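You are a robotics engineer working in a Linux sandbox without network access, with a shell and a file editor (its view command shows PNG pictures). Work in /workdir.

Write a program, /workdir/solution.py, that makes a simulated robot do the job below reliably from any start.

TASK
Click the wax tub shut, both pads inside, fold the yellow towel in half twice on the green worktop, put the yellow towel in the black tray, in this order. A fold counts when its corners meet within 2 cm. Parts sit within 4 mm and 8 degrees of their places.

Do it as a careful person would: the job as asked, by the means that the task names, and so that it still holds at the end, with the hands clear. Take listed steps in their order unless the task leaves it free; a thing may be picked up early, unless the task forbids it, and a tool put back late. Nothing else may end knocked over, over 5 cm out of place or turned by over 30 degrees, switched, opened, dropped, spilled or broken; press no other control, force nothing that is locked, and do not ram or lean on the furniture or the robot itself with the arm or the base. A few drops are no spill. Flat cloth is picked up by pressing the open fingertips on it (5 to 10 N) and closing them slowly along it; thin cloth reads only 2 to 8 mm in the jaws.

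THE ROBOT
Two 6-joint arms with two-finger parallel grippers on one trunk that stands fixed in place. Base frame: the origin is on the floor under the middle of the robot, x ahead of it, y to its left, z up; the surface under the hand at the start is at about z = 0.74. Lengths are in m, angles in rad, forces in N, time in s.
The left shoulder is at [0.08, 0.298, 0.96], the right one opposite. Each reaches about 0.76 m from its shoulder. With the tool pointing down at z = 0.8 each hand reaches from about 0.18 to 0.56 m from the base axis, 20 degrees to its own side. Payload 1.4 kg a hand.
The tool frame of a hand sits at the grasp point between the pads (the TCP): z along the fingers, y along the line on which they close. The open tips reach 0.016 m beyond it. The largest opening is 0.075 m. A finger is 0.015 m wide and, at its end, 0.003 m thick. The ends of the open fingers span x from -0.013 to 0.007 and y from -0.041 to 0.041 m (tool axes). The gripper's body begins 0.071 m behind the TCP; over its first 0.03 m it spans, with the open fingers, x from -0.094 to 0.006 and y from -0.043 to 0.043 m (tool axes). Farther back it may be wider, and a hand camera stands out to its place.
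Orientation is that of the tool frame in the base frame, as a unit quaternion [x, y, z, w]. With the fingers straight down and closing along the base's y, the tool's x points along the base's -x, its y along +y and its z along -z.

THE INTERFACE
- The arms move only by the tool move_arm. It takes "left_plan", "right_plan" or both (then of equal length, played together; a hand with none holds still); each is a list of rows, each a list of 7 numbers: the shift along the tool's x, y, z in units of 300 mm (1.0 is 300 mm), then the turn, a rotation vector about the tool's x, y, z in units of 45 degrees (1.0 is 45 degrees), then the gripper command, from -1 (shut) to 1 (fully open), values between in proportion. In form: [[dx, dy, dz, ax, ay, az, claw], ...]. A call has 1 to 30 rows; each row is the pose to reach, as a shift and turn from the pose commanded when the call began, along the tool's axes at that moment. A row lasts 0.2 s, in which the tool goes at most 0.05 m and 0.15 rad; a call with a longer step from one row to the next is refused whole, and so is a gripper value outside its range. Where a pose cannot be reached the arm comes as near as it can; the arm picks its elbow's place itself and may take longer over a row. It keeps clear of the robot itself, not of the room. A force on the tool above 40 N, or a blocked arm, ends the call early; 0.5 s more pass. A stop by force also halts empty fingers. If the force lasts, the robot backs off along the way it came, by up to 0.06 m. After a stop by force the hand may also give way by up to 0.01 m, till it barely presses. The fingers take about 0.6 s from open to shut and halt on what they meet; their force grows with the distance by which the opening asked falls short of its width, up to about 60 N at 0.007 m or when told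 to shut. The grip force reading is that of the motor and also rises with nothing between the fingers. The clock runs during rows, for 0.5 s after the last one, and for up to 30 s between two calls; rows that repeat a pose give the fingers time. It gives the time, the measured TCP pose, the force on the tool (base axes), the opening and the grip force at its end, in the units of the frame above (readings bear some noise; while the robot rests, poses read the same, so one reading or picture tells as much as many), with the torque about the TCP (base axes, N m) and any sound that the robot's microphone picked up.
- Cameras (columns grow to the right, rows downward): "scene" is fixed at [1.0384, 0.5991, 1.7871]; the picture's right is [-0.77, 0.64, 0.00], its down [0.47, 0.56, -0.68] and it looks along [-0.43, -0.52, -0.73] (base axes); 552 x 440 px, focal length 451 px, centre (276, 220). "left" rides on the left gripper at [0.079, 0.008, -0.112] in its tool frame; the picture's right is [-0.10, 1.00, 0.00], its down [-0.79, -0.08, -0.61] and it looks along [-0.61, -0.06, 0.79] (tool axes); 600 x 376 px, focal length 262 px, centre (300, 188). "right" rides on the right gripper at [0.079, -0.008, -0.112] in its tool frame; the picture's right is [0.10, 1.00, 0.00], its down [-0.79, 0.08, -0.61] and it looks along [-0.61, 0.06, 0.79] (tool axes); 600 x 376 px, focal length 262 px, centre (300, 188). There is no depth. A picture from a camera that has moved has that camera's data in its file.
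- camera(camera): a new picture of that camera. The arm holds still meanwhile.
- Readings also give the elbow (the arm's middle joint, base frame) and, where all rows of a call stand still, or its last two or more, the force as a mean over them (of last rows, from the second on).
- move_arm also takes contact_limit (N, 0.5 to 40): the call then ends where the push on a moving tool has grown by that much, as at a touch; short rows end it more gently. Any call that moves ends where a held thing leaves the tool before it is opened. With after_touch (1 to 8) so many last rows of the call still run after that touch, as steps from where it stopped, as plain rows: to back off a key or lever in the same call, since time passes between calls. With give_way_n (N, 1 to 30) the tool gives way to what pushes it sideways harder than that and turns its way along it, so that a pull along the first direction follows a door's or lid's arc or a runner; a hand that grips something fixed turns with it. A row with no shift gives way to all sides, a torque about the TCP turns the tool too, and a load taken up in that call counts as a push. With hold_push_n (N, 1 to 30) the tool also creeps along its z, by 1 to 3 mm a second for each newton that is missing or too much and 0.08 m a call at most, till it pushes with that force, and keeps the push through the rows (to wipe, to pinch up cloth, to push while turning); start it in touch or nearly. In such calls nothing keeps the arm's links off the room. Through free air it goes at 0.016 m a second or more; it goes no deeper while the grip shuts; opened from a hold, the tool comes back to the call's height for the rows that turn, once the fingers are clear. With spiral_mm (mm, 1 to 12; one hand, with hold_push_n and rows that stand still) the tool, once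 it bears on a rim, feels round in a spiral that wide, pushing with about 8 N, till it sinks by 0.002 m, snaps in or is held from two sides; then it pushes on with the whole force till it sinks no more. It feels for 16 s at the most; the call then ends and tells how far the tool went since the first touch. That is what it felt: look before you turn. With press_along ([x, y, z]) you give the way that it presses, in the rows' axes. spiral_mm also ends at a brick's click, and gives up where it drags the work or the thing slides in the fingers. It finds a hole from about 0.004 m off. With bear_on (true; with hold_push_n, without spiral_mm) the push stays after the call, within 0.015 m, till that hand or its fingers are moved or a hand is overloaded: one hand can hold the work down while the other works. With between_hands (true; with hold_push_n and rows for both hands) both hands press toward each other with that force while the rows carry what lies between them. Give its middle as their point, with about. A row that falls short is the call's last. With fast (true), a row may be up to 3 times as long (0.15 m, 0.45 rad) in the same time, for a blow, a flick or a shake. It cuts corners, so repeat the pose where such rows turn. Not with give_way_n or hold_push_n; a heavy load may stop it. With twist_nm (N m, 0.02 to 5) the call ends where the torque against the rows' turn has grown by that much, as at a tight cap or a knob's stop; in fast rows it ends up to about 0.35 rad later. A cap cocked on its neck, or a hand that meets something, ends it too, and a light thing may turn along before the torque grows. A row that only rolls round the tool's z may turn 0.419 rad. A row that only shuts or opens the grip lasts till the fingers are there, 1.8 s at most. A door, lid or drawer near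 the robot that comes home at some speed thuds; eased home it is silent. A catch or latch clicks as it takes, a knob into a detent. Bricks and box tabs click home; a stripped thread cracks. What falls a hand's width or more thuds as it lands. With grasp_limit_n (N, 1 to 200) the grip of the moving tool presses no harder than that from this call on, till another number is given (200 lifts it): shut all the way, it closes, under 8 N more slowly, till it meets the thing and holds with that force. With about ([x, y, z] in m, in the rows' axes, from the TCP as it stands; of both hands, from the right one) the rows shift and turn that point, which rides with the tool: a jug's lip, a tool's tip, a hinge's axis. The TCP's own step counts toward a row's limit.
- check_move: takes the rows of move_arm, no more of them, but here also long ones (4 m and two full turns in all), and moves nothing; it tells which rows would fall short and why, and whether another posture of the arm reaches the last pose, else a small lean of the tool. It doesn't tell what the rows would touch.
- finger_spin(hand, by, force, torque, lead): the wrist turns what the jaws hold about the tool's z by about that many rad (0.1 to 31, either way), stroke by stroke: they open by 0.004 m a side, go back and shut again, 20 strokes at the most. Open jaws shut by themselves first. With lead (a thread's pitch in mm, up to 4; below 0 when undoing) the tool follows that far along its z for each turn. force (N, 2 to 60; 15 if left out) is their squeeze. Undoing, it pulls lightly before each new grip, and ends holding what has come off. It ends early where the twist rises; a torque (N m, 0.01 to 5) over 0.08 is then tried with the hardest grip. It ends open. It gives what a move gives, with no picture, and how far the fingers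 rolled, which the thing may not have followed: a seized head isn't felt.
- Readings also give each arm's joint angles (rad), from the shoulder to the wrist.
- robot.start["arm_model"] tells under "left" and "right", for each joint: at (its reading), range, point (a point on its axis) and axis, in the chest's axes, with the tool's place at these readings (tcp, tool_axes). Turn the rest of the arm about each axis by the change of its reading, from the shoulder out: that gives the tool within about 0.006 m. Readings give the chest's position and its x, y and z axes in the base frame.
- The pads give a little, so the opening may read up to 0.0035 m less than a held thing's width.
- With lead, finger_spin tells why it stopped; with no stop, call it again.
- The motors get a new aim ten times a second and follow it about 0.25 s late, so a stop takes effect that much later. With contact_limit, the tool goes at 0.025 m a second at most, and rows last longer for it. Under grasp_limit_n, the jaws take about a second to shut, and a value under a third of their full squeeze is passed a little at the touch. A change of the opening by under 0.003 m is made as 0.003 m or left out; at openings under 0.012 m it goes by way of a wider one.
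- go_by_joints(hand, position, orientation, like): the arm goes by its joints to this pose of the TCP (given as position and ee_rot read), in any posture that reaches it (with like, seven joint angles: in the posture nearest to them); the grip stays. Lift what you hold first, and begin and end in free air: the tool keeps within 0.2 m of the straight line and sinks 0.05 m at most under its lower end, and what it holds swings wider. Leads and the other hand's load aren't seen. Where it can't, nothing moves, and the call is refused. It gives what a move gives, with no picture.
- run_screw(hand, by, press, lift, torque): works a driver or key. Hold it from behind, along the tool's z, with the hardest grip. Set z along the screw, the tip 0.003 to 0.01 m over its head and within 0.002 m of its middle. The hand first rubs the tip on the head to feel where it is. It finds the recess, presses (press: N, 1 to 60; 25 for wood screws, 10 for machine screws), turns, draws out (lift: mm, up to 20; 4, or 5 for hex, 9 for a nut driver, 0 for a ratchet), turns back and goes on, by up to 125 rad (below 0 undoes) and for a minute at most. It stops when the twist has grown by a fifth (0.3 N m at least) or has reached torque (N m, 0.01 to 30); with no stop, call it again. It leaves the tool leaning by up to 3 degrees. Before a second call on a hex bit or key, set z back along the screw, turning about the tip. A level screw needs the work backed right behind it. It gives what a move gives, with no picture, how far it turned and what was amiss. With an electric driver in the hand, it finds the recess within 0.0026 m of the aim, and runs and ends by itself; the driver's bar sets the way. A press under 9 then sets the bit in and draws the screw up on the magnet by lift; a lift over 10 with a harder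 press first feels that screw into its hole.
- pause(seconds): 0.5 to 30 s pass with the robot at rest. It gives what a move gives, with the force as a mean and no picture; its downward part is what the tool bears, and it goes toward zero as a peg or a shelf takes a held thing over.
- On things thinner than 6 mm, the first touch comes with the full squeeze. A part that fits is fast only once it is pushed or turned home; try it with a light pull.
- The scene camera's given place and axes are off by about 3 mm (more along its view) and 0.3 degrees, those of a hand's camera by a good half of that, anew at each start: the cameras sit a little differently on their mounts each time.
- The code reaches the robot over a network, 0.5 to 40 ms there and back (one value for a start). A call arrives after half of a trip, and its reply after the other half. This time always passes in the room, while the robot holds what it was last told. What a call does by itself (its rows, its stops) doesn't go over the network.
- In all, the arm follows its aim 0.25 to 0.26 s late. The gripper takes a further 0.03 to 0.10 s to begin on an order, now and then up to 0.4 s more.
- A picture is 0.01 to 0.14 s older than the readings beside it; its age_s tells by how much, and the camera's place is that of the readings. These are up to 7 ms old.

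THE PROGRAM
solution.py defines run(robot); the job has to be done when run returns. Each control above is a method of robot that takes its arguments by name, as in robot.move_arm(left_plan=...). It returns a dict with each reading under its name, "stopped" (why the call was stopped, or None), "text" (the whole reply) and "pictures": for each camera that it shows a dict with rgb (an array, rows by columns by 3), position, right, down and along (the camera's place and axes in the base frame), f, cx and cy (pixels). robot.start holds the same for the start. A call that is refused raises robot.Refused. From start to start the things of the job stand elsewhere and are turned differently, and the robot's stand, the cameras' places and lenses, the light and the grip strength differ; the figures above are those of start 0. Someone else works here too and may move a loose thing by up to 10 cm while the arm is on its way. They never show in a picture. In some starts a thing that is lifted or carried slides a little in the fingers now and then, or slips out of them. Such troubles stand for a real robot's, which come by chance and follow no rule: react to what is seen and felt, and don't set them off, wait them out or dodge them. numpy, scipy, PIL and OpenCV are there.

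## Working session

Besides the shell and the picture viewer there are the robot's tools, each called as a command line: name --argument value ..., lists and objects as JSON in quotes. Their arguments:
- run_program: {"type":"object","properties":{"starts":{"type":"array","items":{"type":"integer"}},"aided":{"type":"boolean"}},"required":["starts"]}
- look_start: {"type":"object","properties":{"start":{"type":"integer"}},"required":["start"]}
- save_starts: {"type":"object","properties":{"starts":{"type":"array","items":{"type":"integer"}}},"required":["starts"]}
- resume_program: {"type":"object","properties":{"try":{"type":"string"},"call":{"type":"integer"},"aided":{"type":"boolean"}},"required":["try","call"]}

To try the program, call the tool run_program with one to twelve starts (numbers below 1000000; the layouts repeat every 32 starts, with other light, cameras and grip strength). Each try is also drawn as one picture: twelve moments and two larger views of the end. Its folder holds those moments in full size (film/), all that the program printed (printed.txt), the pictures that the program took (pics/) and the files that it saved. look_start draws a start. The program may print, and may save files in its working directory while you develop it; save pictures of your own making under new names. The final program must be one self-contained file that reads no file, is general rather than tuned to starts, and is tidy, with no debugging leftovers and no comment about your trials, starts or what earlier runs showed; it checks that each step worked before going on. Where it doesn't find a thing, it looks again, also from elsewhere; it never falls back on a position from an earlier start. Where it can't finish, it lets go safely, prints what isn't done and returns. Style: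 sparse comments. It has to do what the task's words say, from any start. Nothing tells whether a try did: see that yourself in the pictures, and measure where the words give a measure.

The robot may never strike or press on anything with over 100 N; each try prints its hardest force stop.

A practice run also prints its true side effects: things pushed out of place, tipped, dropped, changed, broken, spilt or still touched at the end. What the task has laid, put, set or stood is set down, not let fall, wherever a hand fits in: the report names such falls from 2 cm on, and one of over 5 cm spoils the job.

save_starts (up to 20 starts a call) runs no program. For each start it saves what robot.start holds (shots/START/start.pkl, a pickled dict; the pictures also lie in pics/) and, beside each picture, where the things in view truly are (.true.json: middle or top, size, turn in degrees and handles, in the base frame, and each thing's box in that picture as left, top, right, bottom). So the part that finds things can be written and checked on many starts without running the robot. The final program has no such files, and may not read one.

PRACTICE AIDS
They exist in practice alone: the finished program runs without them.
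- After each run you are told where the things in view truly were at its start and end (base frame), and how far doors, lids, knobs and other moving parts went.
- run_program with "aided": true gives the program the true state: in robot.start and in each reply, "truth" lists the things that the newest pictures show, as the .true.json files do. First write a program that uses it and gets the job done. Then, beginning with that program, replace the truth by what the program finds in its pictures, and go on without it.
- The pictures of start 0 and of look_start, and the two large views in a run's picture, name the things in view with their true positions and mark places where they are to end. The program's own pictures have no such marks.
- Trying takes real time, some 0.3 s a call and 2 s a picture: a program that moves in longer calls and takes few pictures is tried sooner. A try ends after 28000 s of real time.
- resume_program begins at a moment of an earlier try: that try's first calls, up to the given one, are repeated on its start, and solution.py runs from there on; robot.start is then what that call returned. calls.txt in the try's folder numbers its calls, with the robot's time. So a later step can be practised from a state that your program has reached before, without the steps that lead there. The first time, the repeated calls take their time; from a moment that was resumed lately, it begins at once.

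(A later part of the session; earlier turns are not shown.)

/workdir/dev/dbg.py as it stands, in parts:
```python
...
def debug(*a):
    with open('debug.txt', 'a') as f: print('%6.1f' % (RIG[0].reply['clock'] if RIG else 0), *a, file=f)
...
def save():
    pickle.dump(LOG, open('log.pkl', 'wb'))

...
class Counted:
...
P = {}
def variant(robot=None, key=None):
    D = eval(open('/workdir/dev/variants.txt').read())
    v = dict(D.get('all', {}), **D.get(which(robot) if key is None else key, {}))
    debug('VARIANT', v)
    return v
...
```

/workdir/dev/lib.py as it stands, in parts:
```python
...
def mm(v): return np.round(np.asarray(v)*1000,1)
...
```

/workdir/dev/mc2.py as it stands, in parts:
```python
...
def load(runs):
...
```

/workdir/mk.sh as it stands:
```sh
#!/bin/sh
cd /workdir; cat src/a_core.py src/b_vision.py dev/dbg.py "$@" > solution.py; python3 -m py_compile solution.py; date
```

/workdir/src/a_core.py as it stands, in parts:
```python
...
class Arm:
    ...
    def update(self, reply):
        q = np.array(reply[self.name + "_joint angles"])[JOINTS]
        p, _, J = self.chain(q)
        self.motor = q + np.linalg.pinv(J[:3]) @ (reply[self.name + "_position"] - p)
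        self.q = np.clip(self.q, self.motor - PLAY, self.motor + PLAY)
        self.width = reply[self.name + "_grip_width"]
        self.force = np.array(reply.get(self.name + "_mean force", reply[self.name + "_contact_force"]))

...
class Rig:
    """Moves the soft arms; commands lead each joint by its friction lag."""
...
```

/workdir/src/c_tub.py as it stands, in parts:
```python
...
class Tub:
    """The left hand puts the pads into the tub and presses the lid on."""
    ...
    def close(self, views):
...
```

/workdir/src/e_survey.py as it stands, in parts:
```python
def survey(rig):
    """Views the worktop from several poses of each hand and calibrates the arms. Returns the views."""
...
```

View /workdir/dev/v.png

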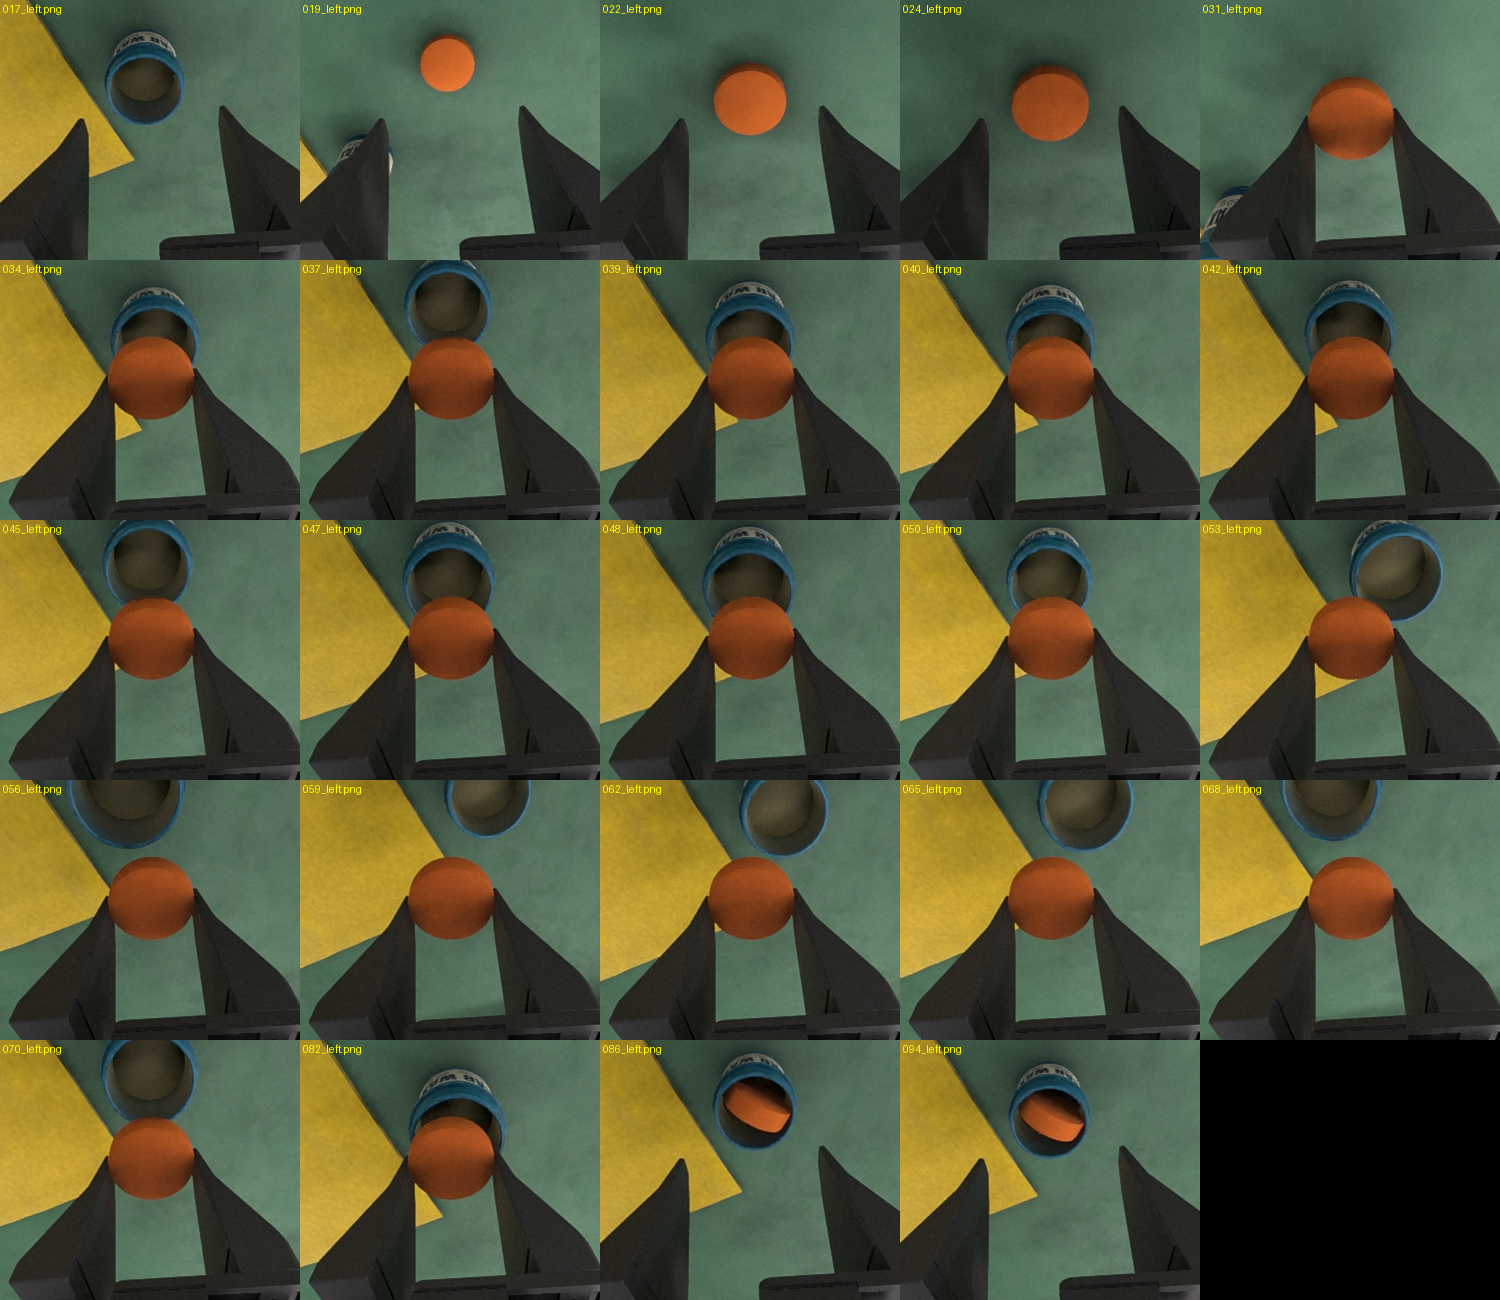

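```bash
cd /workdir && diff dev/final_v1.py dev/final_v2.py; grep -n "debug\|show(" src/c_tub.py src/e_survey.py src/b_vision.py src/a_core.py; echo "{'all': dict()}" > dev/variants.txt; cat > src/f_tub.py <<'E'


def run(robot):
    robot = Counted(robot)
    rig = Rig(robot)
    P.update(variant(robot))
    tub = Tub(rig)
    try:
        tub.close(survey(rig))
        print("tub done")
    except (Trouble, Again, robot.Refused) as trouble:
        import traceback
        debug(traceback.format_exc())
        print(f"Not done: ({trouble}).")
    save()
E
./mk.sh src/c_tub.py src/d_towel.py src/e_survey.py src/f_tub.py
```

```text
325a326
> 
1217,1218c1218,1219
<         for hold, radius, flat in zip(holds, (0.149, 0.1475), (0.12, 0.14)):
<             hold.target, hold.radius, hold.flat = at(hold.arm.p + ahead * 0.25, CLOTH), radius, flat
---
>         for hold, flat in zip(holds, (0.12, 0.14)):
>             hold.target, hold.radius, hold.flat = at(hold.arm.p + ahead * 0.25, CLOTH), 0.1495, flat
1257c1258
<         hold = Hold(arm, corners[2] - ahead * back, left, heading(ahead), 0.048, 0.13)
---
>         hold = Hold(arm, corners[2] - ahead * back, left, heading(ahead), 0.042, 0.14)
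1269c1270
<         hold.tilt, hold.target, hold.radius, hold.flat = 0.0, target, 0.1425 + 0.01 * hold.pitch, 0.1
---
>         hold.tilt, hold.target, hold.radius, hold.flat = 0.0, target, 0.145 + 0.01 * hold.pitch, 0.1
1276c1277
<         back += 0.004 if far is None else (corner - far) @ ahead
---
>         back += 0.006 if far is None else 0.002 + (corner - far) @ ahead
src/c_tub.py:136:                debug('held', kind, mm(foot), round(share, 2), mm(arm.R.T @ (foot - arm.p)), true_foot(self.rig, kind, foot))
src/c_tub.py:153:            debug('pick', kind, mm(foot), mm(now), round(share, 2), true_foot(rig, kind, now), 'tilt', self.tilt)
src/c_tub.py:159:        show(rig, 'floor %.1f' % mm(floor - foot[2]))
src/c_tub.py:166:        show(rig, 'settled %s' % mm(arm.p - grasp))
src/c_tub.py:220:            debug('inspect', mm(tub), round(share, 2), true_foot(rig, 'tub', tub), mm(top), round(fit, 2), [t['foot_top_z'] + [t['tilt']] for t in truth(rig, 'wax pad')])
src/c_tub.py:237:            debug('align', mm(tub), mm(mouth), round(share, 2), true_foot(rig, 'tub', tub), 'tilt', self.tilt)
src/c_tub.py:244:            debug('align2', mm(now), round(share, 2), true_foot(rig, 'tub', tub))
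src/c_tub.py:259:        debug('align3', mm(self.held(rig.look(arm)) - mouth), true_foot(rig, 'tub', tub))
src/c_tub.py:261:        debug('align4', mm(self.held(rig.look(arm)) - mouth), true_foot(rig, 'tub', tub))
src/c_tub.py:263:        show(rig, 'entered')
src/c_tub.py:280:                    show(rig, 'press %d' % force)
src/c_tub.py:290:        debug('shut', mm(lid - tub), share, true_foot(self.rig, 'lid', tub), true_foot(self.rig, 'tub', tub))
src/c_tub.py:311:                debug('AGAIN', why)
src/e_survey.py:22:        debug('calibrated', counts, [np.degrees(a.offsets).round(1) for a in rig.arms])
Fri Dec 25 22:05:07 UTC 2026
```

run_program --starts '[1016,1018,1020,1022]' --aided true

```text
start 1016: the program ran to its end; ended at 98 s after 118 calls; force stops 0; side effects: wax pad0 is still touched; picture: runs/111_start1016/film.png
truly, at the start (base frame, m): wax tub middle [0.499, 0.211, 0.772], turned -107.0 degrees; wax pad middle [0.4, 0.306, 0.748], turned -57.0 degrees; wax pad middle [0.279, 0.285, 0.748], turned 52.0 degrees; tub lid middle [0.35, 0.464, 0.747], turned 10.0 degrees; yellow towel middle [0.448, -0.032, 0.744], its own corners [[0.251, 0.113, 0.744], [0.293, -0.227, 0.743], [0.647, -0.186, 0.745], [0.601, 0.167, 0.744]], 98% lying open; green worktop top [0.552, -0.05, 0.74], turned -90.0 degrees; black tray top [0.41, -0.4, 0.744], turned -90.0 degrees; red tray middle [0.31, 0.86, 0.753], turned -90.0 degrees
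truly, at the end (base frame, m): wax tub middle [0.487, 0.209, 0.772], turned -108.0 degrees; wax pad middle [0.537, 0.206, 0.777], turned -70.0 degrees; wax pad middle [0.279, 0.285, 0.748], turned 52.0 degrees; yellow towel middle [0.448, -0.032, 0.744], its own corners [[0.251, 0.113, 0.744], [0.293, -0.227, 0.743], [0.647, -0.186, 0.745], [0.601, 0.167, 0.744]], 98% lying open; green worktop top [0.552, -0.05, 0.74], turned -90.0 degrees; black tray top [0.41, -0.4, 0.744], turned -90.0 degrees; black tray middle [0.41, -0.4, 0.76], turned -90.0 degrees
Not done: (a place is out of reach).

start 1018: the program ran to its end; ended at 78 s after 69 calls; force stops 0; side effects: none; picture: runs/111_start1018/film.png
truly, at the start (base frame, m): wax tub middle [0.566, 0.531, 0.772], turned 18.0 degrees; wax pad middle [0.428, 0.481, 0.748], turned -167.0 degrees; wax pad middle [0.462, 0.326, 0.748], turned 41.0 degrees; tub lid middle [0.33, 0.576, 0.747], turned -132.0 degrees; yellow towel middle [0.452, 0.058, 0.744], its own corners [[0.254, 0.202, 0.744], [0.298, -0.138, 0.743], [0.652, -0.095, 0.745], [0.604, 0.258, 0.744]], 98% lying open; green worktop top [0.552, 0.05, 0.74], turned -90.0 degrees; black tray top [0.41, -0.3, 0.744], turned -90.0 degrees; black tray middle [0.41, -0.3, 0.76], turned -90.0 degrees
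truly, at the end (base frame, m): wax tub middle [0.605, 0.534, 0.772], turned 20.0 degrees; wax pad middle [0.606, 0.533, 0.777], turned -171.0 degrees; wax pad middle [0.462, 0.326, 0.748], turned 41.0 degrees; tub lid middle [0.33, 0.576, 0.747], turned -132.0 degrees; yellow towel middle [0.452, 0.058, 0.744], its own corners [[0.254, 0.202, 0.744], [0.298, -0.138, 0.743], [0.652, -0.095, 0.745], [0.604, 0.258, 0.744]], 98% lying open; green worktop top [0.552, 0.05, 0.74], turned -90.0 degrees; black tray top [0.41, -0.3, 0.744], turned -90.0 degrees; black tray middle [0.41, -0.3, 0.76], turned -90.0 degrees
Not done: (a pad is stuck in the tub's mouth).

start 1020: the program ran to its end; ended at 133 s after 136 calls; force stops 0; side effects: none; picture: runs/111_start1020/film.png
truly, at the start (base frame, m): wax tub middle [0.417, 0.42, 0.772], turned 35.0 degrees; wax pad middle [0.484, 0.191, 0.748], turned 110.0 degrees; wax pad middle [0.418, 0.279, 0.748], turned -163.0 degrees; tub lid middle [0.345, 0.186, 0.747], turned -46.0 degrees; yellow towel middle [0.435, -0.071, 0.744], its own corners [[0.223, 0.053, 0.744], [0.301, -0.281, 0.743], [0.649, -0.204, 0.745], [0.566, 0.142, 0.744]], 98% lying open; green worktop top [0.552, -0.1, 0.74], turned -90.0 degrees; black tray top [0.41, -0.45, 0.744], turned -90.0 degrees; red tray middle [0.31, 0.81, 0.753], turned -90.0 degrees
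truly, at the end (base frame, m): wax tub middle [0.414, 0.42, 0.772], turned 36.0 degrees; tub lid middle [0.414, 0.42, 0.799], turned -5.0 degrees; yellow towel middle [0.435, -0.071, 0.744], its own corners [[0.223, 0.053, 0.744], [0.301, -0.281, 0.743], [0.649, -0.204, 0.745], [0.566, 0.142, 0.744]], 98% lying open; green worktop top [0.552, -0.1, 0.74], turned -90.0 degrees; black tray top [0.41, -0.45, 0.744], turned -90.0 degrees; black tray middle [0.41, -0.45, 0.76], turned -90.0 degrees
tub done

start 1022: the program ran to its end; ended at 129 s after 133 calls; force stops 0; side effects: none; picture: runs/111_start1022/film.png
truly, at the start (base frame, m): wax tub middle [0.39, 0.443, 0.772], turned 144.0 degrees; wax pad middle [0.443, 0.243, 0.748], turned -154.0 degrees; wax pad middle [0.509, 0.465, 0.748], turned -168.0 degrees; tub lid middle [0.354, 0.268, 0.747], turned 89.0 degrees; yellow towel middle [0.463, 0.004, 0.744], its own corners [[0.264, 0.147, 0.744], [0.31, -0.193, 0.743], [0.664, -0.148, 0.745], [0.614, 0.204, 0.744]], 98% lying open; green worktop top [0.552, 0.0, 0.74], turned -90.0 degrees; black tray top [0.41, -0.35, 0.744], turned -90.0 degrees; black tray middle [0.41, -0.35, 0.76], turned -90.0 degrees
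truly, at the end (base frame, m): wax tub middle [0.389, 0.442, 0.772], turned 145.0 degrees; tub lid middle [0.389, 0.442, 0.799], turned 119.0 degrees; yellow towel middle [0.463, 0.004, 0.744], its own corners [[0.264, 0.147, 0.744], [0.31, -0.193, 0.743], [0.664, -0.148, 0.745], [0.614, 0.204, 0.744]], 98% lying open; green worktop top [0.552, 0.0, 0.74], turned -90.0 degrees; black tray top [0.41, -0.35, 0.744], turned -90.0 degrees; black tray middle [0.41, -0.35, 0.76], turned -90.0 degrees
tub done
```

```bash
cd /workdir && for s in 1016 1018; do echo == $s; cut -c1-230 runs/111_start$s/debug.txt | head -48; done
```

```text
== 1016
   0.0 VARIANT {}
   9.8 calibrated [18, 18] [array([0.6, 0.8, 0.2, 6.3, 2.2, 0.9]), array([ 0.5,  0.2,  0.2, -3.3,  0.7, -1.3])]
  16.5 inspect [499.4 211.1 736.8] 0.97 TRUE [499. 211. 740.] tilt 0 0.0 1.0 [[0.74, 0.756, 0], [0.74, 0.756, 0]]
  20.1 pick pad [398.  306.8 738.5] [398.9 307.  737. ] 0.99 TRUE [400. 306. 740.] tilt 0 tilt 0.0
  21.5 pick pad [398.9 307.  737. ] [397.7 307.4 736.9] 0.96 TRUE [400. 306. 740.] tilt 0 tilt 0.0
  23.1 floor 0.7 | l tip [393.9 307.3 737.6] F [-0.8  0.   7. ] w 74.9 g 0
  26.4 settled [-0.7 -0.  -0.8] | l tip [397.  307.4 743.8] F [ 2.8  0.1 -1.7] w 74.9 g 0
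  30.4 held pad [396.4 307.5 760.3] 0.84 [-0.4  0.1  7. ] TRUE [399. 306. 763.] tilt 0
  33.2 held pad [524.7 204.6 835.8] 0.83 [-0.7  0.5  6.8] TRUE [507. 207. 825.] tilt 4
  34.6 held pad [522.8 207.1 835.1] 0.86 [-0.6  0.6  7.1] TRUE [516. 207. 837.] tilt 1
  34.6 align [504.5 210.4 738.2] [504.5 210.5 738.2] 0.7 TRUE [499. 211. 740.] tilt 0 tilt 0.0
  36.0 held pad [502.4 211.  813.1] 0.82 [-0.8  0.3  7.2] TRUE [502. 210. 819.] tilt 1
  36.0 align2 [496.7 212.2 738.2] 0.33 TRUE [499. 211. 740.] tilt 0
  37.7 held pad [523.1 206.8 828.5] 0.83 [-1.   0.5  6.8] TRUE [511. 208. 823.] tilt 3
  39.0 held pad [528.4 202.  835.4] 0.77 [-0.4  0.5  7. ] TRUE [520. 203. 837.] tilt 0
  39.0 align [505.9 210.3 739. ] [506.  210.3 739. ] 0.72 TRUE [499. 211. 740.] tilt 0 tilt 0.0
  40.7 held pad [503.3 210.4 813.2] 0.86 [-0.9  0.7  7.2] TRUE [507. 209. 823.] tilt 0
  40.7 align2 [508.5 208.  739. ] 0.15 TRUE [499. 211. 740.] tilt 0
  42.4 held pad [522.8 206.1 836.5] 0.86 [-0.8  0.5  6.8] TRUE [518. 207. 839.] tilt 0
  43.8 held pad [538.9 202.8 832.6] 0.86 [-1.1  0.6  6.8] TRUE [522. 206. 826.] tilt 1
  45.1 held pad [541.7 202.  835. ] 0.84 [-0.6  0.4  7. ] TRUE [531. 204. 835.] tilt 2
  45.1 align [507.6 209.5 740.3] [508.  209.4 740.3] 0.87 TRUE [499. 211. 740.] tilt 0 tilt 0.0
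  46.8 held pad [503.8 210.2 807.1] 0.76 [-0.6  0.6  7.3] TRUE [521. 206. 826.] tilt 2
  46.8 align2 [510.1 211.2 740.3] 0.1 TRUE [499. 211. 740.] tilt 0
  48.5 held pad [503.  209.4 836.8] 0.87 [-0.7  0.4  7.4] TRUE [499. 209. 840.] tilt 1
  50.0 held pad [522.5 176.  835.1] 0.86 [-0.7  0.2  7. ] TRUE [504. 179. 825.] tilt 3
  51.5 held pad [566.1 204.7 829.6] 0.85 [-1.4  0.8  7.2] TRUE [544. 211. 819.] tilt 4
  51.5 align [522.3 204.3 751.3] [522.2 204.7 751.3] 0.98 TRUE [499. 211. 740.] tilt 0 tilt 0.0
  53.4 held pad [520.6 203.9 832. ] 0.84 [-1.5  0.5  6.7] TRUE [538. 199. 855.] tilt 6
  53.4 align2 [528.8 198.4 751.3] 0.06 TRUE [499. 211. 740.] tilt 0
  54.8 held pad [529.3 202.6 836.9] 0.77 [-0.6  0.6  7.1] TRUE [521. 203. 839.] tilt 0
  56.1 held pad [542.2 204.4 833.4] 0.79 [-0.9  0.6  7.3] TRUE [531. 206. 834.] tilt 1
  56.1 align [508.2 209.6 740.3] [508.5 209.6 740.2] 0.85 TRUE [499. 211. 740.] tilt 0 tilt 0.0
  57.8 held pad [507.  208.2 813.5] 0.78 [-0.6  0.3  7.3] TRUE [520. 205. 831.] tilt 2
  57.8 align2 [505.1 212.  740.3] 0.1 TRUE [499. 211. 740.] tilt 0
  57.8 AGAIN the tub keeps moving
  68.7 inspect [499.9 212.6 736.6] 0.96 TRUE [499. 211. 740.] tilt 0 0.0 1.0 [[0.74, 0.756, 0], [0.74, 0.756, 0]]
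  72.6 pick pad [348.7 348.1 739.1] [349.5 348.4 737.6] 0.99 TRUE [352. 347. 740.] tilt 0 tilt 0.0
  74.1 pick pad [349.5 348.4 737.6] [348.3 348.8 737.6] 0.94 TRUE [352. 347. 740.] tilt 0 tilt 0.0
  75.8 floor 0.8 | l tip [344.2 347.9 738.4] F [ 1.  -0.4  8. ] w 74.6 g 0
  79.3 settled [-1.  -0.3 -0.4] | l tip [347.3 348.5 745. ] F [ 2.1  0.8 -1.6] w 74.6 g 0
  83.5 held pad [347.3 348.8 760.4] 0.85 [-0.8  0.3  7.9] TRUE [350. 347. 763.] tilt 0
  86.8 held pad [514.9 210.1 834.8] 0.87 [-0.7  0.5  7.9] TRUE [508. 210. 834.] tilt 2
  88.1 held pad [562.3 200.5 836.4] 0.78 [-1.6  0.5  8. ] TRUE [530. 206. 817.] tilt 0
  89.4 held pad [571.5 198.3 831.5] 0.84 [-1.1  0.2  8. ] TRUE [549. 202. 821.] tilt 6
  89.4 align [521.2 207.1 749.2] [521.3 207.3 749.2] 0.75 TRUE [499. 211. 740.] tilt 0 tilt 0.0
  91.7 held pad [522.4 206.2 832.9] 0.85 [-1.5  0.4  8.1] TRUE [536. 203. 853.] tilt 5
  91.7 align2 [522.2 203.6 749.2] 0.04 TRUE [499. 211. 740.] tilt 0
== 1018
   0.0 VARIANT {}
   8.6 calibrated [17, 16] [array([-0. ,  0.4,  0.8,  1.5, -1.1, -3.5]), array([ 0.1,  0.6,  0.1, -2.1,  0. ,  1.2])]
  17.5 inspect [565.  529.1 742.7] 0.61 TRUE [566. 531. 740.] tilt 0 0.0 1.0 [[0.74, 0.756, 0], [0.74, 0.756, 0]]
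  24.7 inspect [570.6 532.7 737.9] 0.86 TRUE [566. 531. 740.] tilt 0 0.0 1.0 [[0.74, 0.756, 0], [0.74, 0.756, 0]]
  28.6 pick pad [428.1 481.5 740. ] [429.  481.6 740. ] 0.9 TRUE [428. 481. 740.] tilt 0 tilt 0.3490658503988659
  30.0 pick pad [429.  481.6 740. ] [427.9 481.2 739.6] 0.89 TRUE [428. 481. 740.] tilt 0 tilt 0.3490658503988659
  31.7 floor 3.8 | l tip [421.5 478.5 745.2] F [-2.3 -2.6 11. ] w 75.0 g 0
  33.0 settled [-0.8  0.  -1.3] | l tip [427.1 481.2 749.2] F [-0.1  0.4 -1.7] w 75.0 g 0
  36.8 held pad [430.3 481.4 763.9] 0.82 [ 2.2 -1.7  9.9] TRUE [428. 480. 765.] tilt 0
  39.5 held pad [569.7 532.6 830.4] 0.87 [ 2.3 -1.8 10. ] TRUE [563. 531. 832.] tilt 1
  39.5 align [571.3 532.9 737.3] [571.6 533.  737.3] 0.57 TRUE [566. 531. 740.] tilt 0 tilt 0.3490658503988659
  40.8 held pad [569.4 532.1 816.2] 0.82 [ 1.9 -1.7  9.6] TRUE [563. 531. 815.] tilt 1
  40.8 align2 [573.8 534.1 737.4] 0.57 TRUE [566. 531. 740.] tilt 0
  44.1 held pad [575.9 535.4 809.5] 0.84 [ 1.1 -1.5  8.8] TRUE [571. 534. 812.] tilt 0
  44.1 align3 [1.8 1.2 7.1] TRUE [566. 531. 740.] tilt 0
  45.6 held pad [567.9 531.7 800.8] 0.91 [ 4.9 -1.6  7.1] TRUE [565. 532. 801.] tilt 2
  45.6 align4 [-6.2 -2.6 -1.6] TRUE [566. 531. 740.] tilt 0
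  49.7 entered | l tip [577.4 538.4 807.3] F [-3.  -1.6  3.9] w 44.5 g 22
  49.7 held pad [575.  536.  799.8] 0.93 [ 5.5 -1.2  6. ] TRUE [573. 537. 801.] tilt 0
  54.0 inspect [569.5 525.7 725. ] 0.68 TRUE [574. 529. 740.] tilt 0 45.0 0.94 [[0.769, 0.785, 0], [0.74, 0.756, 0]]
  56.2 STOP stopped in row 5 (left hand): the held thing left the tool; the commanded pose is now the measured one
  64.5 inspect [605.2 533.3 743.1] 0.64 TRUE [605. 536. 740.] tilt 0 45.0 0.93 [[0.769, 0.785, 0], [0.74, 0.756, 0]]
  72.2 inspect [604.9 531.6 744.7] 0.57 TRUE [605. 534. 740.] tilt 0 45.0 0.93 [[0.769, 0.785, 0], [0.74, 0.756, 0]]
  78.3 Traceback (most recent call last):
  File "solution.py", line 1492, in run
    tub.close(survey(rig))
    ~~~~~~~~~^^^^^^^^^^^^^
  File "solution.py", line 1121, in close
    if self.inspect() < 2:
       ~~~~~~~~~~~~^^
  File "solution.py", line 1048, in inspect
    raise Trouble("a pad is stuck in the tub's mouth")
<run_path>.Trouble: a pad is stuck in the tub's mouth
```

```bash
cd /workdir && for s in 1020 1022; do echo == $s; cut -c1-230 runs/111_start$s/debug.txt | head -24; done; cat dev/lib.py; cat dev/rep.py | head -40
```

```text
== 1020
   0.0 VARIANT {}
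  10.2 calibrated [20, 17] [array([ 0.2,  0.2, -0.3, -4. , -0.6,  1.6]), array([-0.2,  0.3,  0.4,  1.5, -2.4, -0.4])]
  17.6 inspect [416.2 423.8 740.7] 0.92 TRUE [417. 420. 740.] tilt 0 0.0 1.0 [[0.74, 0.756, 0], [0.74, 0.756, 0]]
  21.1 pick pad [416.8 283.1 739.9] [417.5 281.1 740.2] 0.99 TRUE [418. 279. 740.] tilt 0 tilt 0.0
  22.5 pick pad [417.5 281.1 740.2] [417.2 281.6 739.7] 0.98 TRUE [418. 279. 740.] tilt 0 tilt 0.0
  24.1 floor -0.1 | l tip [414.  281.3 739.6] F [0.6 0.4 6.2] w 74.9 g 0
  28.2 settled [-0.1 -0.1  0.8] | l tip [417.1 281.5 747.4] F [ 2.9  0.2 -1.4] w 75.0 g 0
  31.9 held pad [415.2 282.9 761.3] 0.84 [ 0.7  1.2 10.1] TRUE [416. 280. 763.] tilt 1
  34.6 held pad [441.2 437.2 834.9] 0.84 [ 0.7  1.1 10.3] TRUE [441. 435. 834.] tilt 1
  34.6 align [416.  422.9 741.8] [416.2 423.2 741.8] 0.8 TRUE [417. 420. 740.] tilt 0 tilt 0.0
  36.3 held pad [412.9 421.9 818.5] 0.87 [ 0.5  1.  10.2] TRUE [414. 418. 819.] tilt 1
  36.3 align2 [414.9 423.9 741.8] 0.59 TRUE [417. 420. 740.] tilt 0
  43.7 held pad [417.1 424.6 812.6] 0.87 [ 0.9  1.  10.2] TRUE [417. 420. 812.] tilt 1
  43.7 align3 [2.  0.4 5.8] TRUE [417. 420. 740.] tilt 0
  45.0 held pad [414.1 423.5 803.9] 0.87 [ 0.5  0.8 10.3] TRUE [415. 419. 803.] tilt 2
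  45.0 align4 [-1.  -0.8 -2.9] TRUE [417. 420. 740.] tilt 0
  46.0 entered | l tip [416.2 423.3 812.1] F [-1.5  0.1  1.7] w 45.1 g 23
  46.0 held pad [415.1 423.9 801.8] 0.86 [ 0.6  0.9 10.3] TRUE [416. 420. 801.] tilt 2
  49.5 inspect [415.8 424.5 739.5] 0.99 TRUE [417. 420. 740.] tilt 0 47.0 0.94 [[0.74, 0.756, 0], [0.769, 0.785, 0]]
  53.5 pick pad [484.6 194.2 741.5] [484.6 194.2 741.5] 0.0 TRUE [496. 254. 740.] tilt 0 tilt 0.0
  53.5 AGAIN the pad has moved
  59.0 inspect [416.6 423.2 739.7] 0.99 TRUE [417. 420. 740.] tilt 0 43.0 0.95 [[0.74, 0.756, 0], [0.769, 0.785, 0]]
  62.9 pick pad [498.7 285.7 740.1] [501.6 284.8 740.7] 0.97 TRUE [501. 282. 740.] tilt 0 tilt 0.0
  64.4 pick pad [501.6 284.8 740.7] [502.1 285.2 740.4] 0.97 TRUE [501. 282. 740.] tilt 0 tilt 0.0
== 1022
   0.0 VARIANT {}
   9.6 calibrated [22, 17] [array([-0.3,  0.2,  0.4,  3.3,  0. , -1.1]), array([-0. ,  0.4,  0.1, -1.4, -0. ,  4.5])]
  16.7 inspect [391.  443.5 740.6] 0.99 TRUE [390. 443. 740.] tilt 0 0.0 1.0 [[0.74, 0.756, 0], [0.74, 0.756, 0]]
  21.7 pick pad [515.3 468.8 741.3] [513.5 468.2 740.9] 0.99 TRUE [509. 465. 740.] tilt 0 tilt 0.0
  22.9 pick pad [513.5 468.2 740.9] [512.9 468.1 740.9] 0.98 TRUE [509. 465. 740.] tilt 0 tilt 0.0
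  24.5 floor -1.3 | l tip [508.7 465.7 739.6] F [-3.6 -2.   4.6] w 74.8 g 0
  25.8 settled [ 0.8 -0.5  0.6] | l tip [513.7 467.6 747.2] F [ 3.5  1.2 -1.6] w 74.8 g 0
  29.5 held pad [511.  465.4 760.1] 0.92 [ 0.5 -1.1  7.3] TRUE [508. 463. 760.] tilt 0
  31.9 held pad [419.3 453.9 836.3] 0.88 [ 0.  -1.5  8. ] TRUE [425. 456. 842.] tilt 2
  33.2 held pad [415.5 452.1 834.8] 0.86 [ 0.7 -1.7  7.7] TRUE [413. 451. 835.] tilt 0
  33.2 align [390.7 443.9 742. ] [391.2 443.9 742. ] 0.78 TRUE [390. 443. 740.] tilt 0 tilt 0.0
  34.8 held pad [390.2 441.8 819.3] 0.86 [ 0.6 -1.4  7.2] TRUE [389. 441. 820.] tilt 0
  34.8 align2 [390.5 443.8 742. ] 0.64 TRUE [390. 443. 740.] tilt 0
  44.1 held pad [393.7 445.  811.1] 0.86 [ 0.5 -1.8  7.4] TRUE [392. 444. 811.] tilt 0
  44.1 align3 [2.8 1.2 4.1] TRUE [390. 443. 740.] tilt 0
  45.5 held pad [389.5 443.1 802.1] 0.9 [ 0.8 -1.7  7.5] TRUE [389. 442. 802.] tilt 1
  45.5 align4 [-1.5 -0.7 -4.8] TRUE [390. 443. 740.] tilt 0
  45.5 entered | l tip [389.8 445.  809.7] F [-1.5 -1.   1.3] w 44.8 g 22
  45.5 held pad [389.5 443.1 802. ] 0.89 [ 0.8 -1.7  7.6] TRUE [388. 442. 801.] tilt 1
  49.0 inspect [392.2 444.7 739.7] 0.99 TRUE [390. 443. 740.] tilt 0 47.0 0.94 [[0.74, 0.756, 0], [0.769, 0.785, 0]]
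  52.9 pick pad [443.7 245.2 740.1] [444.8 244.5 739.6] 1.01 TRUE [443. 243. 740.] tilt 0 tilt 0.0
  54.4 pick pad [444.8 244.5 739.6] [444.1 243.9 739.5] 0.98 TRUE [443. 243. 740.] tilt 0 tilt 0.0
  56.0 floor -0.1 | l tip [441.4 243.9 739.3] F [-0.7 -0.1  6. ] w 74.4 g 0
  57.1 settled [-1.8 -0.1 -1.6] | l tip [442.3 243.8 744.7] F [-0.4 -0.5 -1.4] w 74.4 g 0
import pickle,sys,json,time,types,glob
exec(open('/workdir/src/a_core.py').read()); exec(open('/workdir/src/b_vision.py').read())
np.set_printoptions(precision=1,suppress=True,linewidth=220)
KN={'wax tub':'tub','wax pad':'pad','tub lid':'lid'}
def mm(v): return np.round(np.asarray(v)*1000,1)
def views(run,name=None):
    run=sorted(glob.glob(f'/workdir/runs/{run}*'))[0]
    L=pickle.load(open(run+'/log.pkl','rb')); V=[]
    for l in L:
        if l[0]=='pic' and name in (None,l[1]):
            v=View(l[2]); v.p,v.R,v.hand,v.truth,v.clock,v.name=l[3]['p'],l[3]['R'],l[3]['hand'],l[4],l[5],l[1]; V.append(v)
    return V
def feet(v,kind): return [np.r_[t['centre'][:2],t['foot_top_z'][0]] for t in v.truth if KN.get(t['name'])==kind]
def overlay(v,centre,half,scale,sets):
    c=np.array(centre).astype(int); im=cv2.getRectSubPix(v.rgb.astype(np.uint8),(2*half+1,2*half+1),(float(c[0]),float(c[1])))
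    im=cv2.resize(im,None,fx=scale,fy=scale,interpolation=cv2.INTER_CUBIC)
    for pts,col in sets:
        for u in pts: cv2.circle(im,tuple((((u-c+half)+.5)*scale-.5).round().astype(int).tolist()),1,col,-1)
    return im
def sheet(ims,cols,name='/workdir/dev/v.png'):
    ims=ims+[ims[0]*0]*(-len(ims)%cols)
    cv2.imwrite(name,np.vstack([np.hstack(ims[i:i+cols]) for i in range(0,len(ims),cols)])[...,::-1])
def rings(v,kind,foot,frame=np.eye(3)):
    ring=np.array([way(a) for a in np.linspace(0,2*np.pi,60)])
    return v.pixel(foot+np.vstack([ring*r+UP*z for r,lo,hi in SHAPES[kind] for z in (lo,hi)])@frame.T)
import sys,glob,re
import numpy as np
for d in sorted(glob.glob('/workdir/runs/%s_*'%sys.argv[1])):
    L=open(d+('/debug.txt' if glob.glob(d+'/debug.txt') else '/printed.txt')).read().split('\n'); print('==',d.split('/')[-1], L[-2][:90] if len(L)>1 else '')
    num=lambda s:np.array([float(x) for x in s.split()])
    for i,l in enumerate(L):
        if re.search(r'AGAIN|STOP|Trouble|Error',l): print('  ',l[:110] if 'settled' not in l else l[:40])
        m=re.search(r'(align[4]) \[(.*?)\] TRUE \[(.*?)\]',l)
        if m:
            h=re.search(r'held (\w+) .*\] (\S+) \[.*TRUE \[(.*?)\] tilt (\d+)',L[i-1])
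            if h: print('  ',l[:6],m[1],h[1],'est',num(m[2]),'true',num(h[3])-num(m[3])-[0,0,64],'tilt',h[4],'share',h[2])
        if 0 and ' align ' in l: print('  ',l[:6],'align',re.search(r'\] (\S+) TRUE',l)[1] if 'TRUE' in l else '',l[-24:].split('tilt')[-1][:6])
```

```bash
cd /workdir && cat > dev/t14.py <<'E'
exec(open('/workdir/dev/lib.py').read())
np.set_printoptions(precision=3,suppress=True,linewidth=220)
L=pickle.load(open(glob.glob('/workdir/runs/%s*'%sys.argv[1])[0]+'/log.pkl','rb'))
t0,t1=float(sys.argv[2]),float(sys.argv[3]); t=0
for l in L:
    if l[0]=='move':
        t=l[1]['clock']
        if t0<t<t1: print('%.2f move'%t,mm(l[1]['left_position']),np.array(l[1]['left_joint angles']),l[1]['left_contact_force'])
    elif l[0]=='play' and t0<t<t1 and 'left' in l[1]:
        print('      cmd rows',len(l[1]['left']['cmd']),'first',l[1]['left']['cmd'][0],'last',l[1]['left']['cmd'][-1],'q',l[1]['left']['q'])
    elif l[0]=='pic' and t0<t<t1 and l[1]=='left':
        print('      pic age',l[2].get('age_s'),mm(l[2]['position']),[(mm(x['centre']),x['tilt']) for x in l[4] if x['name']=='wax pad'][:1])
E
python3 dev/t14.py 111_start1016 29 52
```

```text
29.10 move [404.3 308.1 762.5] [-0.038  0.609  0.     1.941  0.463  1.532 -0.021] [0.3, 0.2, -1.0]
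      cmd rows 4 first [-0.04   0.608  1.939  0.466  1.532 -0.021] last [-0.04   0.608  1.939  0.466  1.532 -0.021] q [-0.039  0.61   1.941  0.463  1.533 -0.021]
30.40 move [403.3 308.  786.9] [-0.038  0.546  0.     1.925  0.543  1.532 -0.021] [0.3, 0.0, -1.9]
      cmd rows 4 first [-0.039  0.567  1.92   0.503  1.532 -0.023] last [-0.039  0.526  1.906  0.558  1.532 -0.023] q [-0.039  0.547  1.925  0.543  1.533 -0.021]
      pic age 0.084 [311.  317.3 887.1] [(array([399., 306., 771.]), 0)]
33.20 move [527.7 197.1 862.9] [ 0.202  0.991  0.     0.812  1.216  1.529 -0.009] [-7.1, 1.3, -1.7]
      cmd rows 11 first [-0.039  0.469  1.88   0.642  1.533 -0.023] last [ 0.206  1.031  0.76   1.247  1.532 -0.02 ] q [ 0.203  0.991  0.812  1.216  1.529 -0.009]
      pic age 0.102 [441.1 227.7 963.8] [(array([507., 207., 835.]), 4)]
34.60 move [526.9 203.  862.1] [ 0.192  0.997  0.     0.806  1.229  1.531 -0.01 ] [-6.1, 0.1, -0.8]
      cmd rows 3 first [ 0.187  1.031  0.76   1.247  1.532 -0.009] last [ 0.187  1.031  0.76   1.247  1.532 -0.009] q [ 0.192  0.997  0.805  1.228  1.531 -0.01 ]
      pic age 0.088 [440.9 232.7 963.7] [(array([516., 207., 846.]), 1)]
36.00 move [507.  205.2 841.3] [ 0.195  0.885  0.     1.094  1.045  1.529 -0.01 ] [1.4, -0.3, 1.6]
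      cmd rows 4 first [ 0.196  0.899  0.965  1.135  1.531 -0.01 ] last [ 0.196  0.9    1.105  1.039  1.532 -0.009] q [ 0.195  0.885  1.095  1.046  1.529 -0.01 ]
      pic age 0.091 [420.8 234.9 942.3] [(array([502., 210., 827.]), 1)]
      pic age 0.094 [420.8 234.9 942.1] [(array([500., 211., 826.]), 1)]
37.70 move [526.6 200.4 855. ] [ 0.197  1.016  0.     0.799  1.225  1.531 -0.01 ] [-4.5, 0.7, -0.4]
      cmd rows 4 first [ 0.195  0.842  1.014  1.143  1.53  -0.011] last [ 0.196  1.033  0.757  1.249  1.532 -0.01 ] q [ 0.197  1.015  0.799  1.226  1.531 -0.01 ]
      pic age 0.079 [442.  230.1 957.7] [(array([511., 208., 833.]), 3)]
39.00 move [531.7 194.5 862.7] [ 0.208  1.03   0.     0.74   1.251  1.529 -0.009] [-7.6, 1.5, -0.6]
      cmd rows 3 first [ 0.209  1.064  0.698  1.277  1.532 -0.009] last [ 0.209  1.064  0.698  1.277  1.532 -0.009] q [ 0.207  1.029  0.74   1.252  1.529 -0.009]
      pic age 0.099 [445.1 225.5 963.6] [(array([520., 203., 845.]), 0)]
40.70 move [508.  205.8 841.3] [ 0.194  0.892  0.     1.082  1.054  1.531 -0.01 ] [1.5, -1.0, 1.5]
      cmd rows 5 first [ 0.201  0.942  0.877  1.176  1.531 -0.011] last [ 0.187  0.908  1.088  1.048  1.532 -0.012] q [ 0.194  0.892  1.082  1.054  1.531 -0.01 ]
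      pic age 0.101 [422.2 235.6 942.6] [(array([507., 209., 831.]), 0)]
      pic age 0.081 [422.4 235.6 942.5] [(array([505., 209., 829.]), 0)]
42.40 move [526.2 201.4 863.7] [ 0.195  0.965  0.     0.859  1.19   1.529 -0.01 ] [-5.8, 0.2, -1.0]
      cmd rows 4 first [ 0.197  0.849  1.001  1.151  1.53  -0.011] last [ 0.194  0.996  0.826  1.217  1.532 -0.01 ] q [ 0.195  0.964  0.858  1.19   1.529 -0.01 ]
      pic age 0.09 [438.6 231.6 964. ] [(array([518., 207., 847.]), 0)]
43.80 move [541.7 197.8 860.4] [ 0.195  1.065  0.     0.682  1.255  1.529 -0.01 ] [-7.3, 1.7, -0.9]
      cmd rows 3 first [ 0.195  1.099  0.631  1.309  1.532 -0.01 ] last [ 0.195  1.099  0.631  1.309  1.532 -0.01 ] q [ 0.196  1.064  0.682  1.256  1.529 -0.01 ]
      pic age 0.095 [453.4 228.3 959.6] [(array([522., 206., 835.]), 1)]
45.10 move [545.  197.1 863.5] [ 0.195  1.063  0.     0.67   1.255  1.529 -0.01 ] [-6.7, 1.6, -1.7]
      cmd rows 3 first [ 0.195  1.099  0.631  1.309  1.532 -0.01 ] last [ 0.195  1.099  0.631  1.309  1.532 -0.01 ] q [ 0.196  1.064  0.669  1.253  1.529 -0.01 ]
      pic age 0.081 [454.8 227.8 961.4] [(array([531., 204., 844.]), 2)]
46.80 move [509.1 204.4 834.8] [ 0.195  0.927  0.     1.044  1.075  1.529 -0.01 ] [3.7, -0.8, 0.9]
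      cmd rows 5 first [ 0.197  0.964  0.83   1.178  1.531 -0.01 ] last [ 0.197  0.917  1.067  1.06   1.532 -0.008] q [ 0.195  0.927  1.044  1.075  1.529 -0.01 ]
      pic age 0.093 [424.9 234.1 937.6] [(array([521., 206., 836.]), 2)]
      pic age 0.073 [425.  234.  937.5] [(array([520., 206., 834.]), 2)]
48.50 move [506.5 201.9 865.6] [ 0.202  0.862  0.     1.04   1.119  1.529 -0.01 ] [4.6, -0.8, 0.2]
      cmd rows 5 first [ 0.197  0.89   0.99   1.138  1.53  -0.011] last [ 0.21   0.83   1.062  1.099  1.532 -0.009] q [ 0.202  0.861  1.039  1.119  1.529 -0.01 ]
      pic age 0.092 [419.9 232.4 966. ] [(array([499., 209., 848.]), 1)]
50.00 move [524.9 167.2 862.4] [ 0.265  1.031  0.     0.738  1.251  1.529 -0.003] [-7.1, 2.1, -0.5]
      cmd rows 4 first [0.239 0.967 0.881 1.193 1.531 0.003] last [0.268 1.067 0.691 1.28  1.532 0.004] q [ 0.264  1.031  0.739  1.252  1.529 -0.003]
      pic age 0.098 [440.4 202.5 963.4] [(array([504., 179., 835.]), 3)]
51.50 move [567.6 202.  860.2] [ 0.178  1.107  0.     0.6    1.211  1.531 -0.01 ] [-7.7, 1.7, -1.6]
      cmd rows 4 first [ 0.215  1.095  0.644  1.302  1.531 -0.008] last [ 0.179  1.15   0.531  1.357  1.532 -0.021] q [ 0.179  1.107  0.601  1.212  1.531 -0.01 ]
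      pic age 0.103 [471.1 232.5 951.3] [(array([544., 211., 829.]), 4)]
```

```bash
cd /workdir && sed -n 28,40p runs/111_start1016/calls.txt; cat > solution.py <<'E'
import time, numpy as np
np.set_printoptions(precision=3,suppress=True,linewidth=220)
def run(robot):
    def series(r):
        print('%.2f move'%r['clock'],np.round(np.array(r['left_position'])*1000,1),np.array(r['left_joint angles']), [l for l in r['text'].split('\n') if not l.startswith(('left_','right_','clock','chest'))][:3])
        for k in range(8):
            c=robot.camera(camera='left'); pic=c['pictures']['left']
            pads=[t for t in c['truth'] if t['name']=='wax pad' and t['centre'][2]>.78]
            print('   ',c.get('clock'),pic.get('age_s'),np.round(np.array(pic['position'])*1000,1),[(t['centre'],t['tilt']) for t in pads])
            time.sleep([0,0,.05,.1,.2,.4,.8,0][k])
    for d,hold in (([.1,0,.07],1),([0,0,0],0),([-.1,0,-.07],2),([.1,0,.07],5),([-.1,0,-.07],5)):
        row=d+[0,0,0,-1]
        rows=[[x/2 for x in d]+[0,0,0,-1],row]+[row]*hold
        series(robot.move_arm(left_plan=rows))
E
```

```text
28 30.5 s camera
29 33.2 s move_arm
30 33.3 s camera
31 33.4 s camera
32 34.6 s move_arm
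33 34.6 s camera
34 36.0 s move_arm
35 36.1 s camera
36 36.1 s camera
37 37.7 s move_arm
38 37.8 s camera
39 37.9 s camera
40 39.0 s move_arm
```

resume_program --try "runs/111_start1016" --call 33 --aided true

```text
start 1016: the program ran to its end; ended at 51 s after 45 calls; force stops 0; side effects: wax pad0 is still touched; picture: runs/112_start1016/film.png
truly, at the start (base frame, m): wax tub middle [0.499, 0.211, 0.772], turned -107.0 degrees; wax pad middle [0.4, 0.306, 0.748], turned -57.0 degrees; wax pad middle [0.279, 0.285, 0.748], turned 52.0 degrees; tub lid middle [0.35, 0.464, 0.747], turned 10.0 degrees; yellow towel middle [0.448, -0.032, 0.744], its own corners [[0.251, 0.113, 0.744], [0.293, -0.227, 0.743], [0.647, -0.186, 0.745], [0.601, 0.167, 0.744]], 98% lying open; green worktop top [0.552, -0.05, 0.74], turned -90.0 degrees; black tray top [0.41, -0.4, 0.744], turned -90.0 degrees; red tray middle [0.31, 0.86, 0.753], turned -90.0 degrees
truly, at the end (base frame, m): wax tub middle [0.498, 0.211, 0.772], turned -107.0 degrees; wax pad middle [0.52, 0.208, 0.844], turned -70.0 degrees; wax pad middle [0.279, 0.285, 0.748], turned 52.0 degrees; tub lid middle [0.35, 0.464, 0.747], turned 10.0 degrees; yellow towel middle [0.448, -0.032, 0.744], its own corners [[0.251, 0.113, 0.744], [0.293, -0.227, 0.743], [0.647, -0.186, 0.745], [0.601, 0.167, 0.744]], 98% lying open; green worktop top [0.552, -0.05, 0.74], turned -90.0 degrees; black tray top [0.41, -0.4, 0.744], turned -90.0 degrees; black tray middle [0.41, -0.4, 0.76], turned -90.0 degrees
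.094, -2.094]"]
    None 0.089 [416.8 236.9 930.3] [([0.493, 0.212, 0.811], 3)]
    None 0.095 [416.8 236.9 930.3] [([0.493, 0.212, 0.811], 3)]
    None 0.102 [416.8 236.9 930.3] [([0.493, 0.212, 0.811], 3)]
    None 0.092 [416.8 236.9 930.3] [([0.493, 0.212, 0.811], 3)]
    None 0.089 [416.8 236.9 930.3] [([0.493, 0.212, 0.811], 3)]
    None 0.095 [416.8 236.9 930.3] [([0.493, 0.212, 0.811], 2)]
    None 0.102 [416.8 236.9 930.3] [([0.493, 0.212, 0.811], 2)]
    None 0.074 [416.8 236.9 930.2] [([0.493, 0.212, 0.811], 2)]
41.70 move [527.4 203.  859.1] [ 0.192  0.998  0.     0.815  1.216  1.531 -0.01 ] ["left joints allow a turn about the tool's z of: [2.094, -2.094]"]
    None 0.077 [441.5 232.4 960.6] [([0.515, 0.208, 0.84], 2)]
    None 0.097 [441.5 232.4 960.6] [([0.515, 0.208, 0.84], 2)]
    None 0.103 [441.5 232.5 960.6] [([0.516, 0.208, 0.841], 1)]
    None 0.093 [441.4 232.5 960.6] [([0.518, 0.208, 0.843], 1)]
    None 0.1 [442.1 232.2 961.9] [([0.519, 0.207, 0.844], 1)]
    None 0.073 [442.  232.2 962. ] [([0.519, 0.207, 0.844], 1)]
    None 0.079 [442.  232.3 962. ] [([0.519, 0.207, 0.844], 1)]
    None 0.085 [442.  232.3 962. ] [([0.519, 0.207, 0.844], 1)]
45.50 move [502.  207.6 826.5] [ 0.192  0.906  0.     1.117  1.031  1.531 -0.01 ] ["left joints allow a turn about the tool's z of: [2.094, -2.094]"]
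    None 0.098 [418.3 237.  930.3] [([0.495, 0.213, 0.811], 3)]
    None 0.094 [418.3 237.  930.3] [([0.495, 0.213, 0.811], 3)]
    None 0.091 [418.3 237.  930.3] [([0.495, 0.213, 0.811], 3)]
    None 0.081 [418.3 237.  930.3] [([0.495, 0.213, 0.811], 3)]
    None 0.087 [418.3 237.  930.3] [([0.495, 0.213, 0.811], 3)]
    None 0.094 [418.3 237.  930.3] [([0.495, 0.213, 0.811], 3)]
    None 0.1 [418.3 237.  930.3] [([0.495, 0.213, 0.811], 3)]
    None 0.073 [418.3 237.  930.3] [([0.495, 0.213, 0.811], 3)]
49.30 move [530.1 203.  860.6] [ 0.19   1.009  0.     0.787  1.227  1.531 -0.01 ] ["left joints allow a turn about the tool's z of: [2.094, -2.094]"]
    None 0.085 [443.7 232.7 961.7] [([0.52, 0.208, 0.844], 1)]
    None 0.082 [443.6 232.7 961.7] [([0.52, 0.208, 0.844], 1)]
    None 0.088 [443.6 232.7 961.7] [([0.52, 0.208, 0.844], 1)]
    None 0.102 [443.6 232.7 961.7] [([0.52, 0.208, 0.844], 1)]
    None 0.075 [443.6 232.7 961.7] [([0.52, 0.208, 0.844], 1)]
    None 0.081 [443.6 232.7 961.7] [([0.52, 0.208, 0.844], 1)]
    None 0.088 [443.7 232.7 961.7] [([0.52, 0.208, 0.844], 1)]
    None 0.094 [443.7 232.7 961.8] [([0.52, 0.208, 0.844], 1)]
```

```bash
cd /workdir && head -14 runs/112_start1016/printed.txt | cut -c1-150; tail -46 runs/112_start1016/calls.txt | sed -n 1,30p | tr '\n' ';'
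```

```text
35.80 move [500.3 207.8 828. ] [ 0.192  0.901  0.     1.122  1.033  1.531 -0.01 ] ["left joints allow a turn about the tool's z of: [2.094, -2.094]"]
    None 0.101 [417.  237.1 931.5] [([0.501, 0.211, 0.818], 1)]
    None 0.074 [417.1 237.2 930.7] [([0.5, 0.211, 0.816], 1)]
    None 0.081 [416.9 237.2 930.3] [([0.499, 0.211, 0.815], 1)]
    None 0.104 [416.7 237.1 930.4] [([0.496, 0.212, 0.813], 2)]
    None 0.077 [417.1 236.8 930.5] [([0.493, 0.212, 0.811], 3)]
    None 0.084 [416.6 236.9 930.4] [([0.493, 0.212, 0.811], 3)]
    None 0.08 [416.6 236.9 930.4] [([0.493, 0.212, 0.811], 3)]
    None 0.086 [416.7 236.9 930.3] [([0.493, 0.212, 0.811], 3)]
38.50 move [500.4 208.1 826.7] [ 0.192  0.897  0.     1.134  1.023  1.531 -0.01 ] ["left joints allow a turn about the tool's z of: [2.094, -2.094]"]
    None 0.089 [416.8 236.9 930.3] [([0.493, 0.212, 0.811], 3)]
    None 0.095 [416.8 236.9 930.3] [([0.493, 0.212, 0.811], 3)]
    None 0.102 [416.8 236.9 930.3] [([0.493, 0.212, 0.811], 3)]
    None 0.092 [416.8 236.9 930.3] [([0.493, 0.212, 0.811], 3)]
33 34.6 s camera;34 35.8 s move_arm;35 35.8 s camera;36 35.8 s camera;37 35.9 s camera;38 36.0 s camera;39 36.1 s camera;40 36.3 s camera;41 36.8 s camera;42 37.6 s camera;43 38.5 s move_arm;44 38.6 s camera;45 38.6 s camera;46 38.6 s camera;47 38.7 s camera;48 38.9 s camera;49 39.1 s camera;50 39.5 s camera;51 40.4 s camera;52 41.7 s move_arm;53 41.8 s camera;54 41.8 s camera;55 41.8 s camera;56 41.9 s camera;57 42.0 s camera;58 42.3 s camera;59 42.7 s camera;60 43.6 s camera;61 45.5 s move_arm;62 45.5 s camera;
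```

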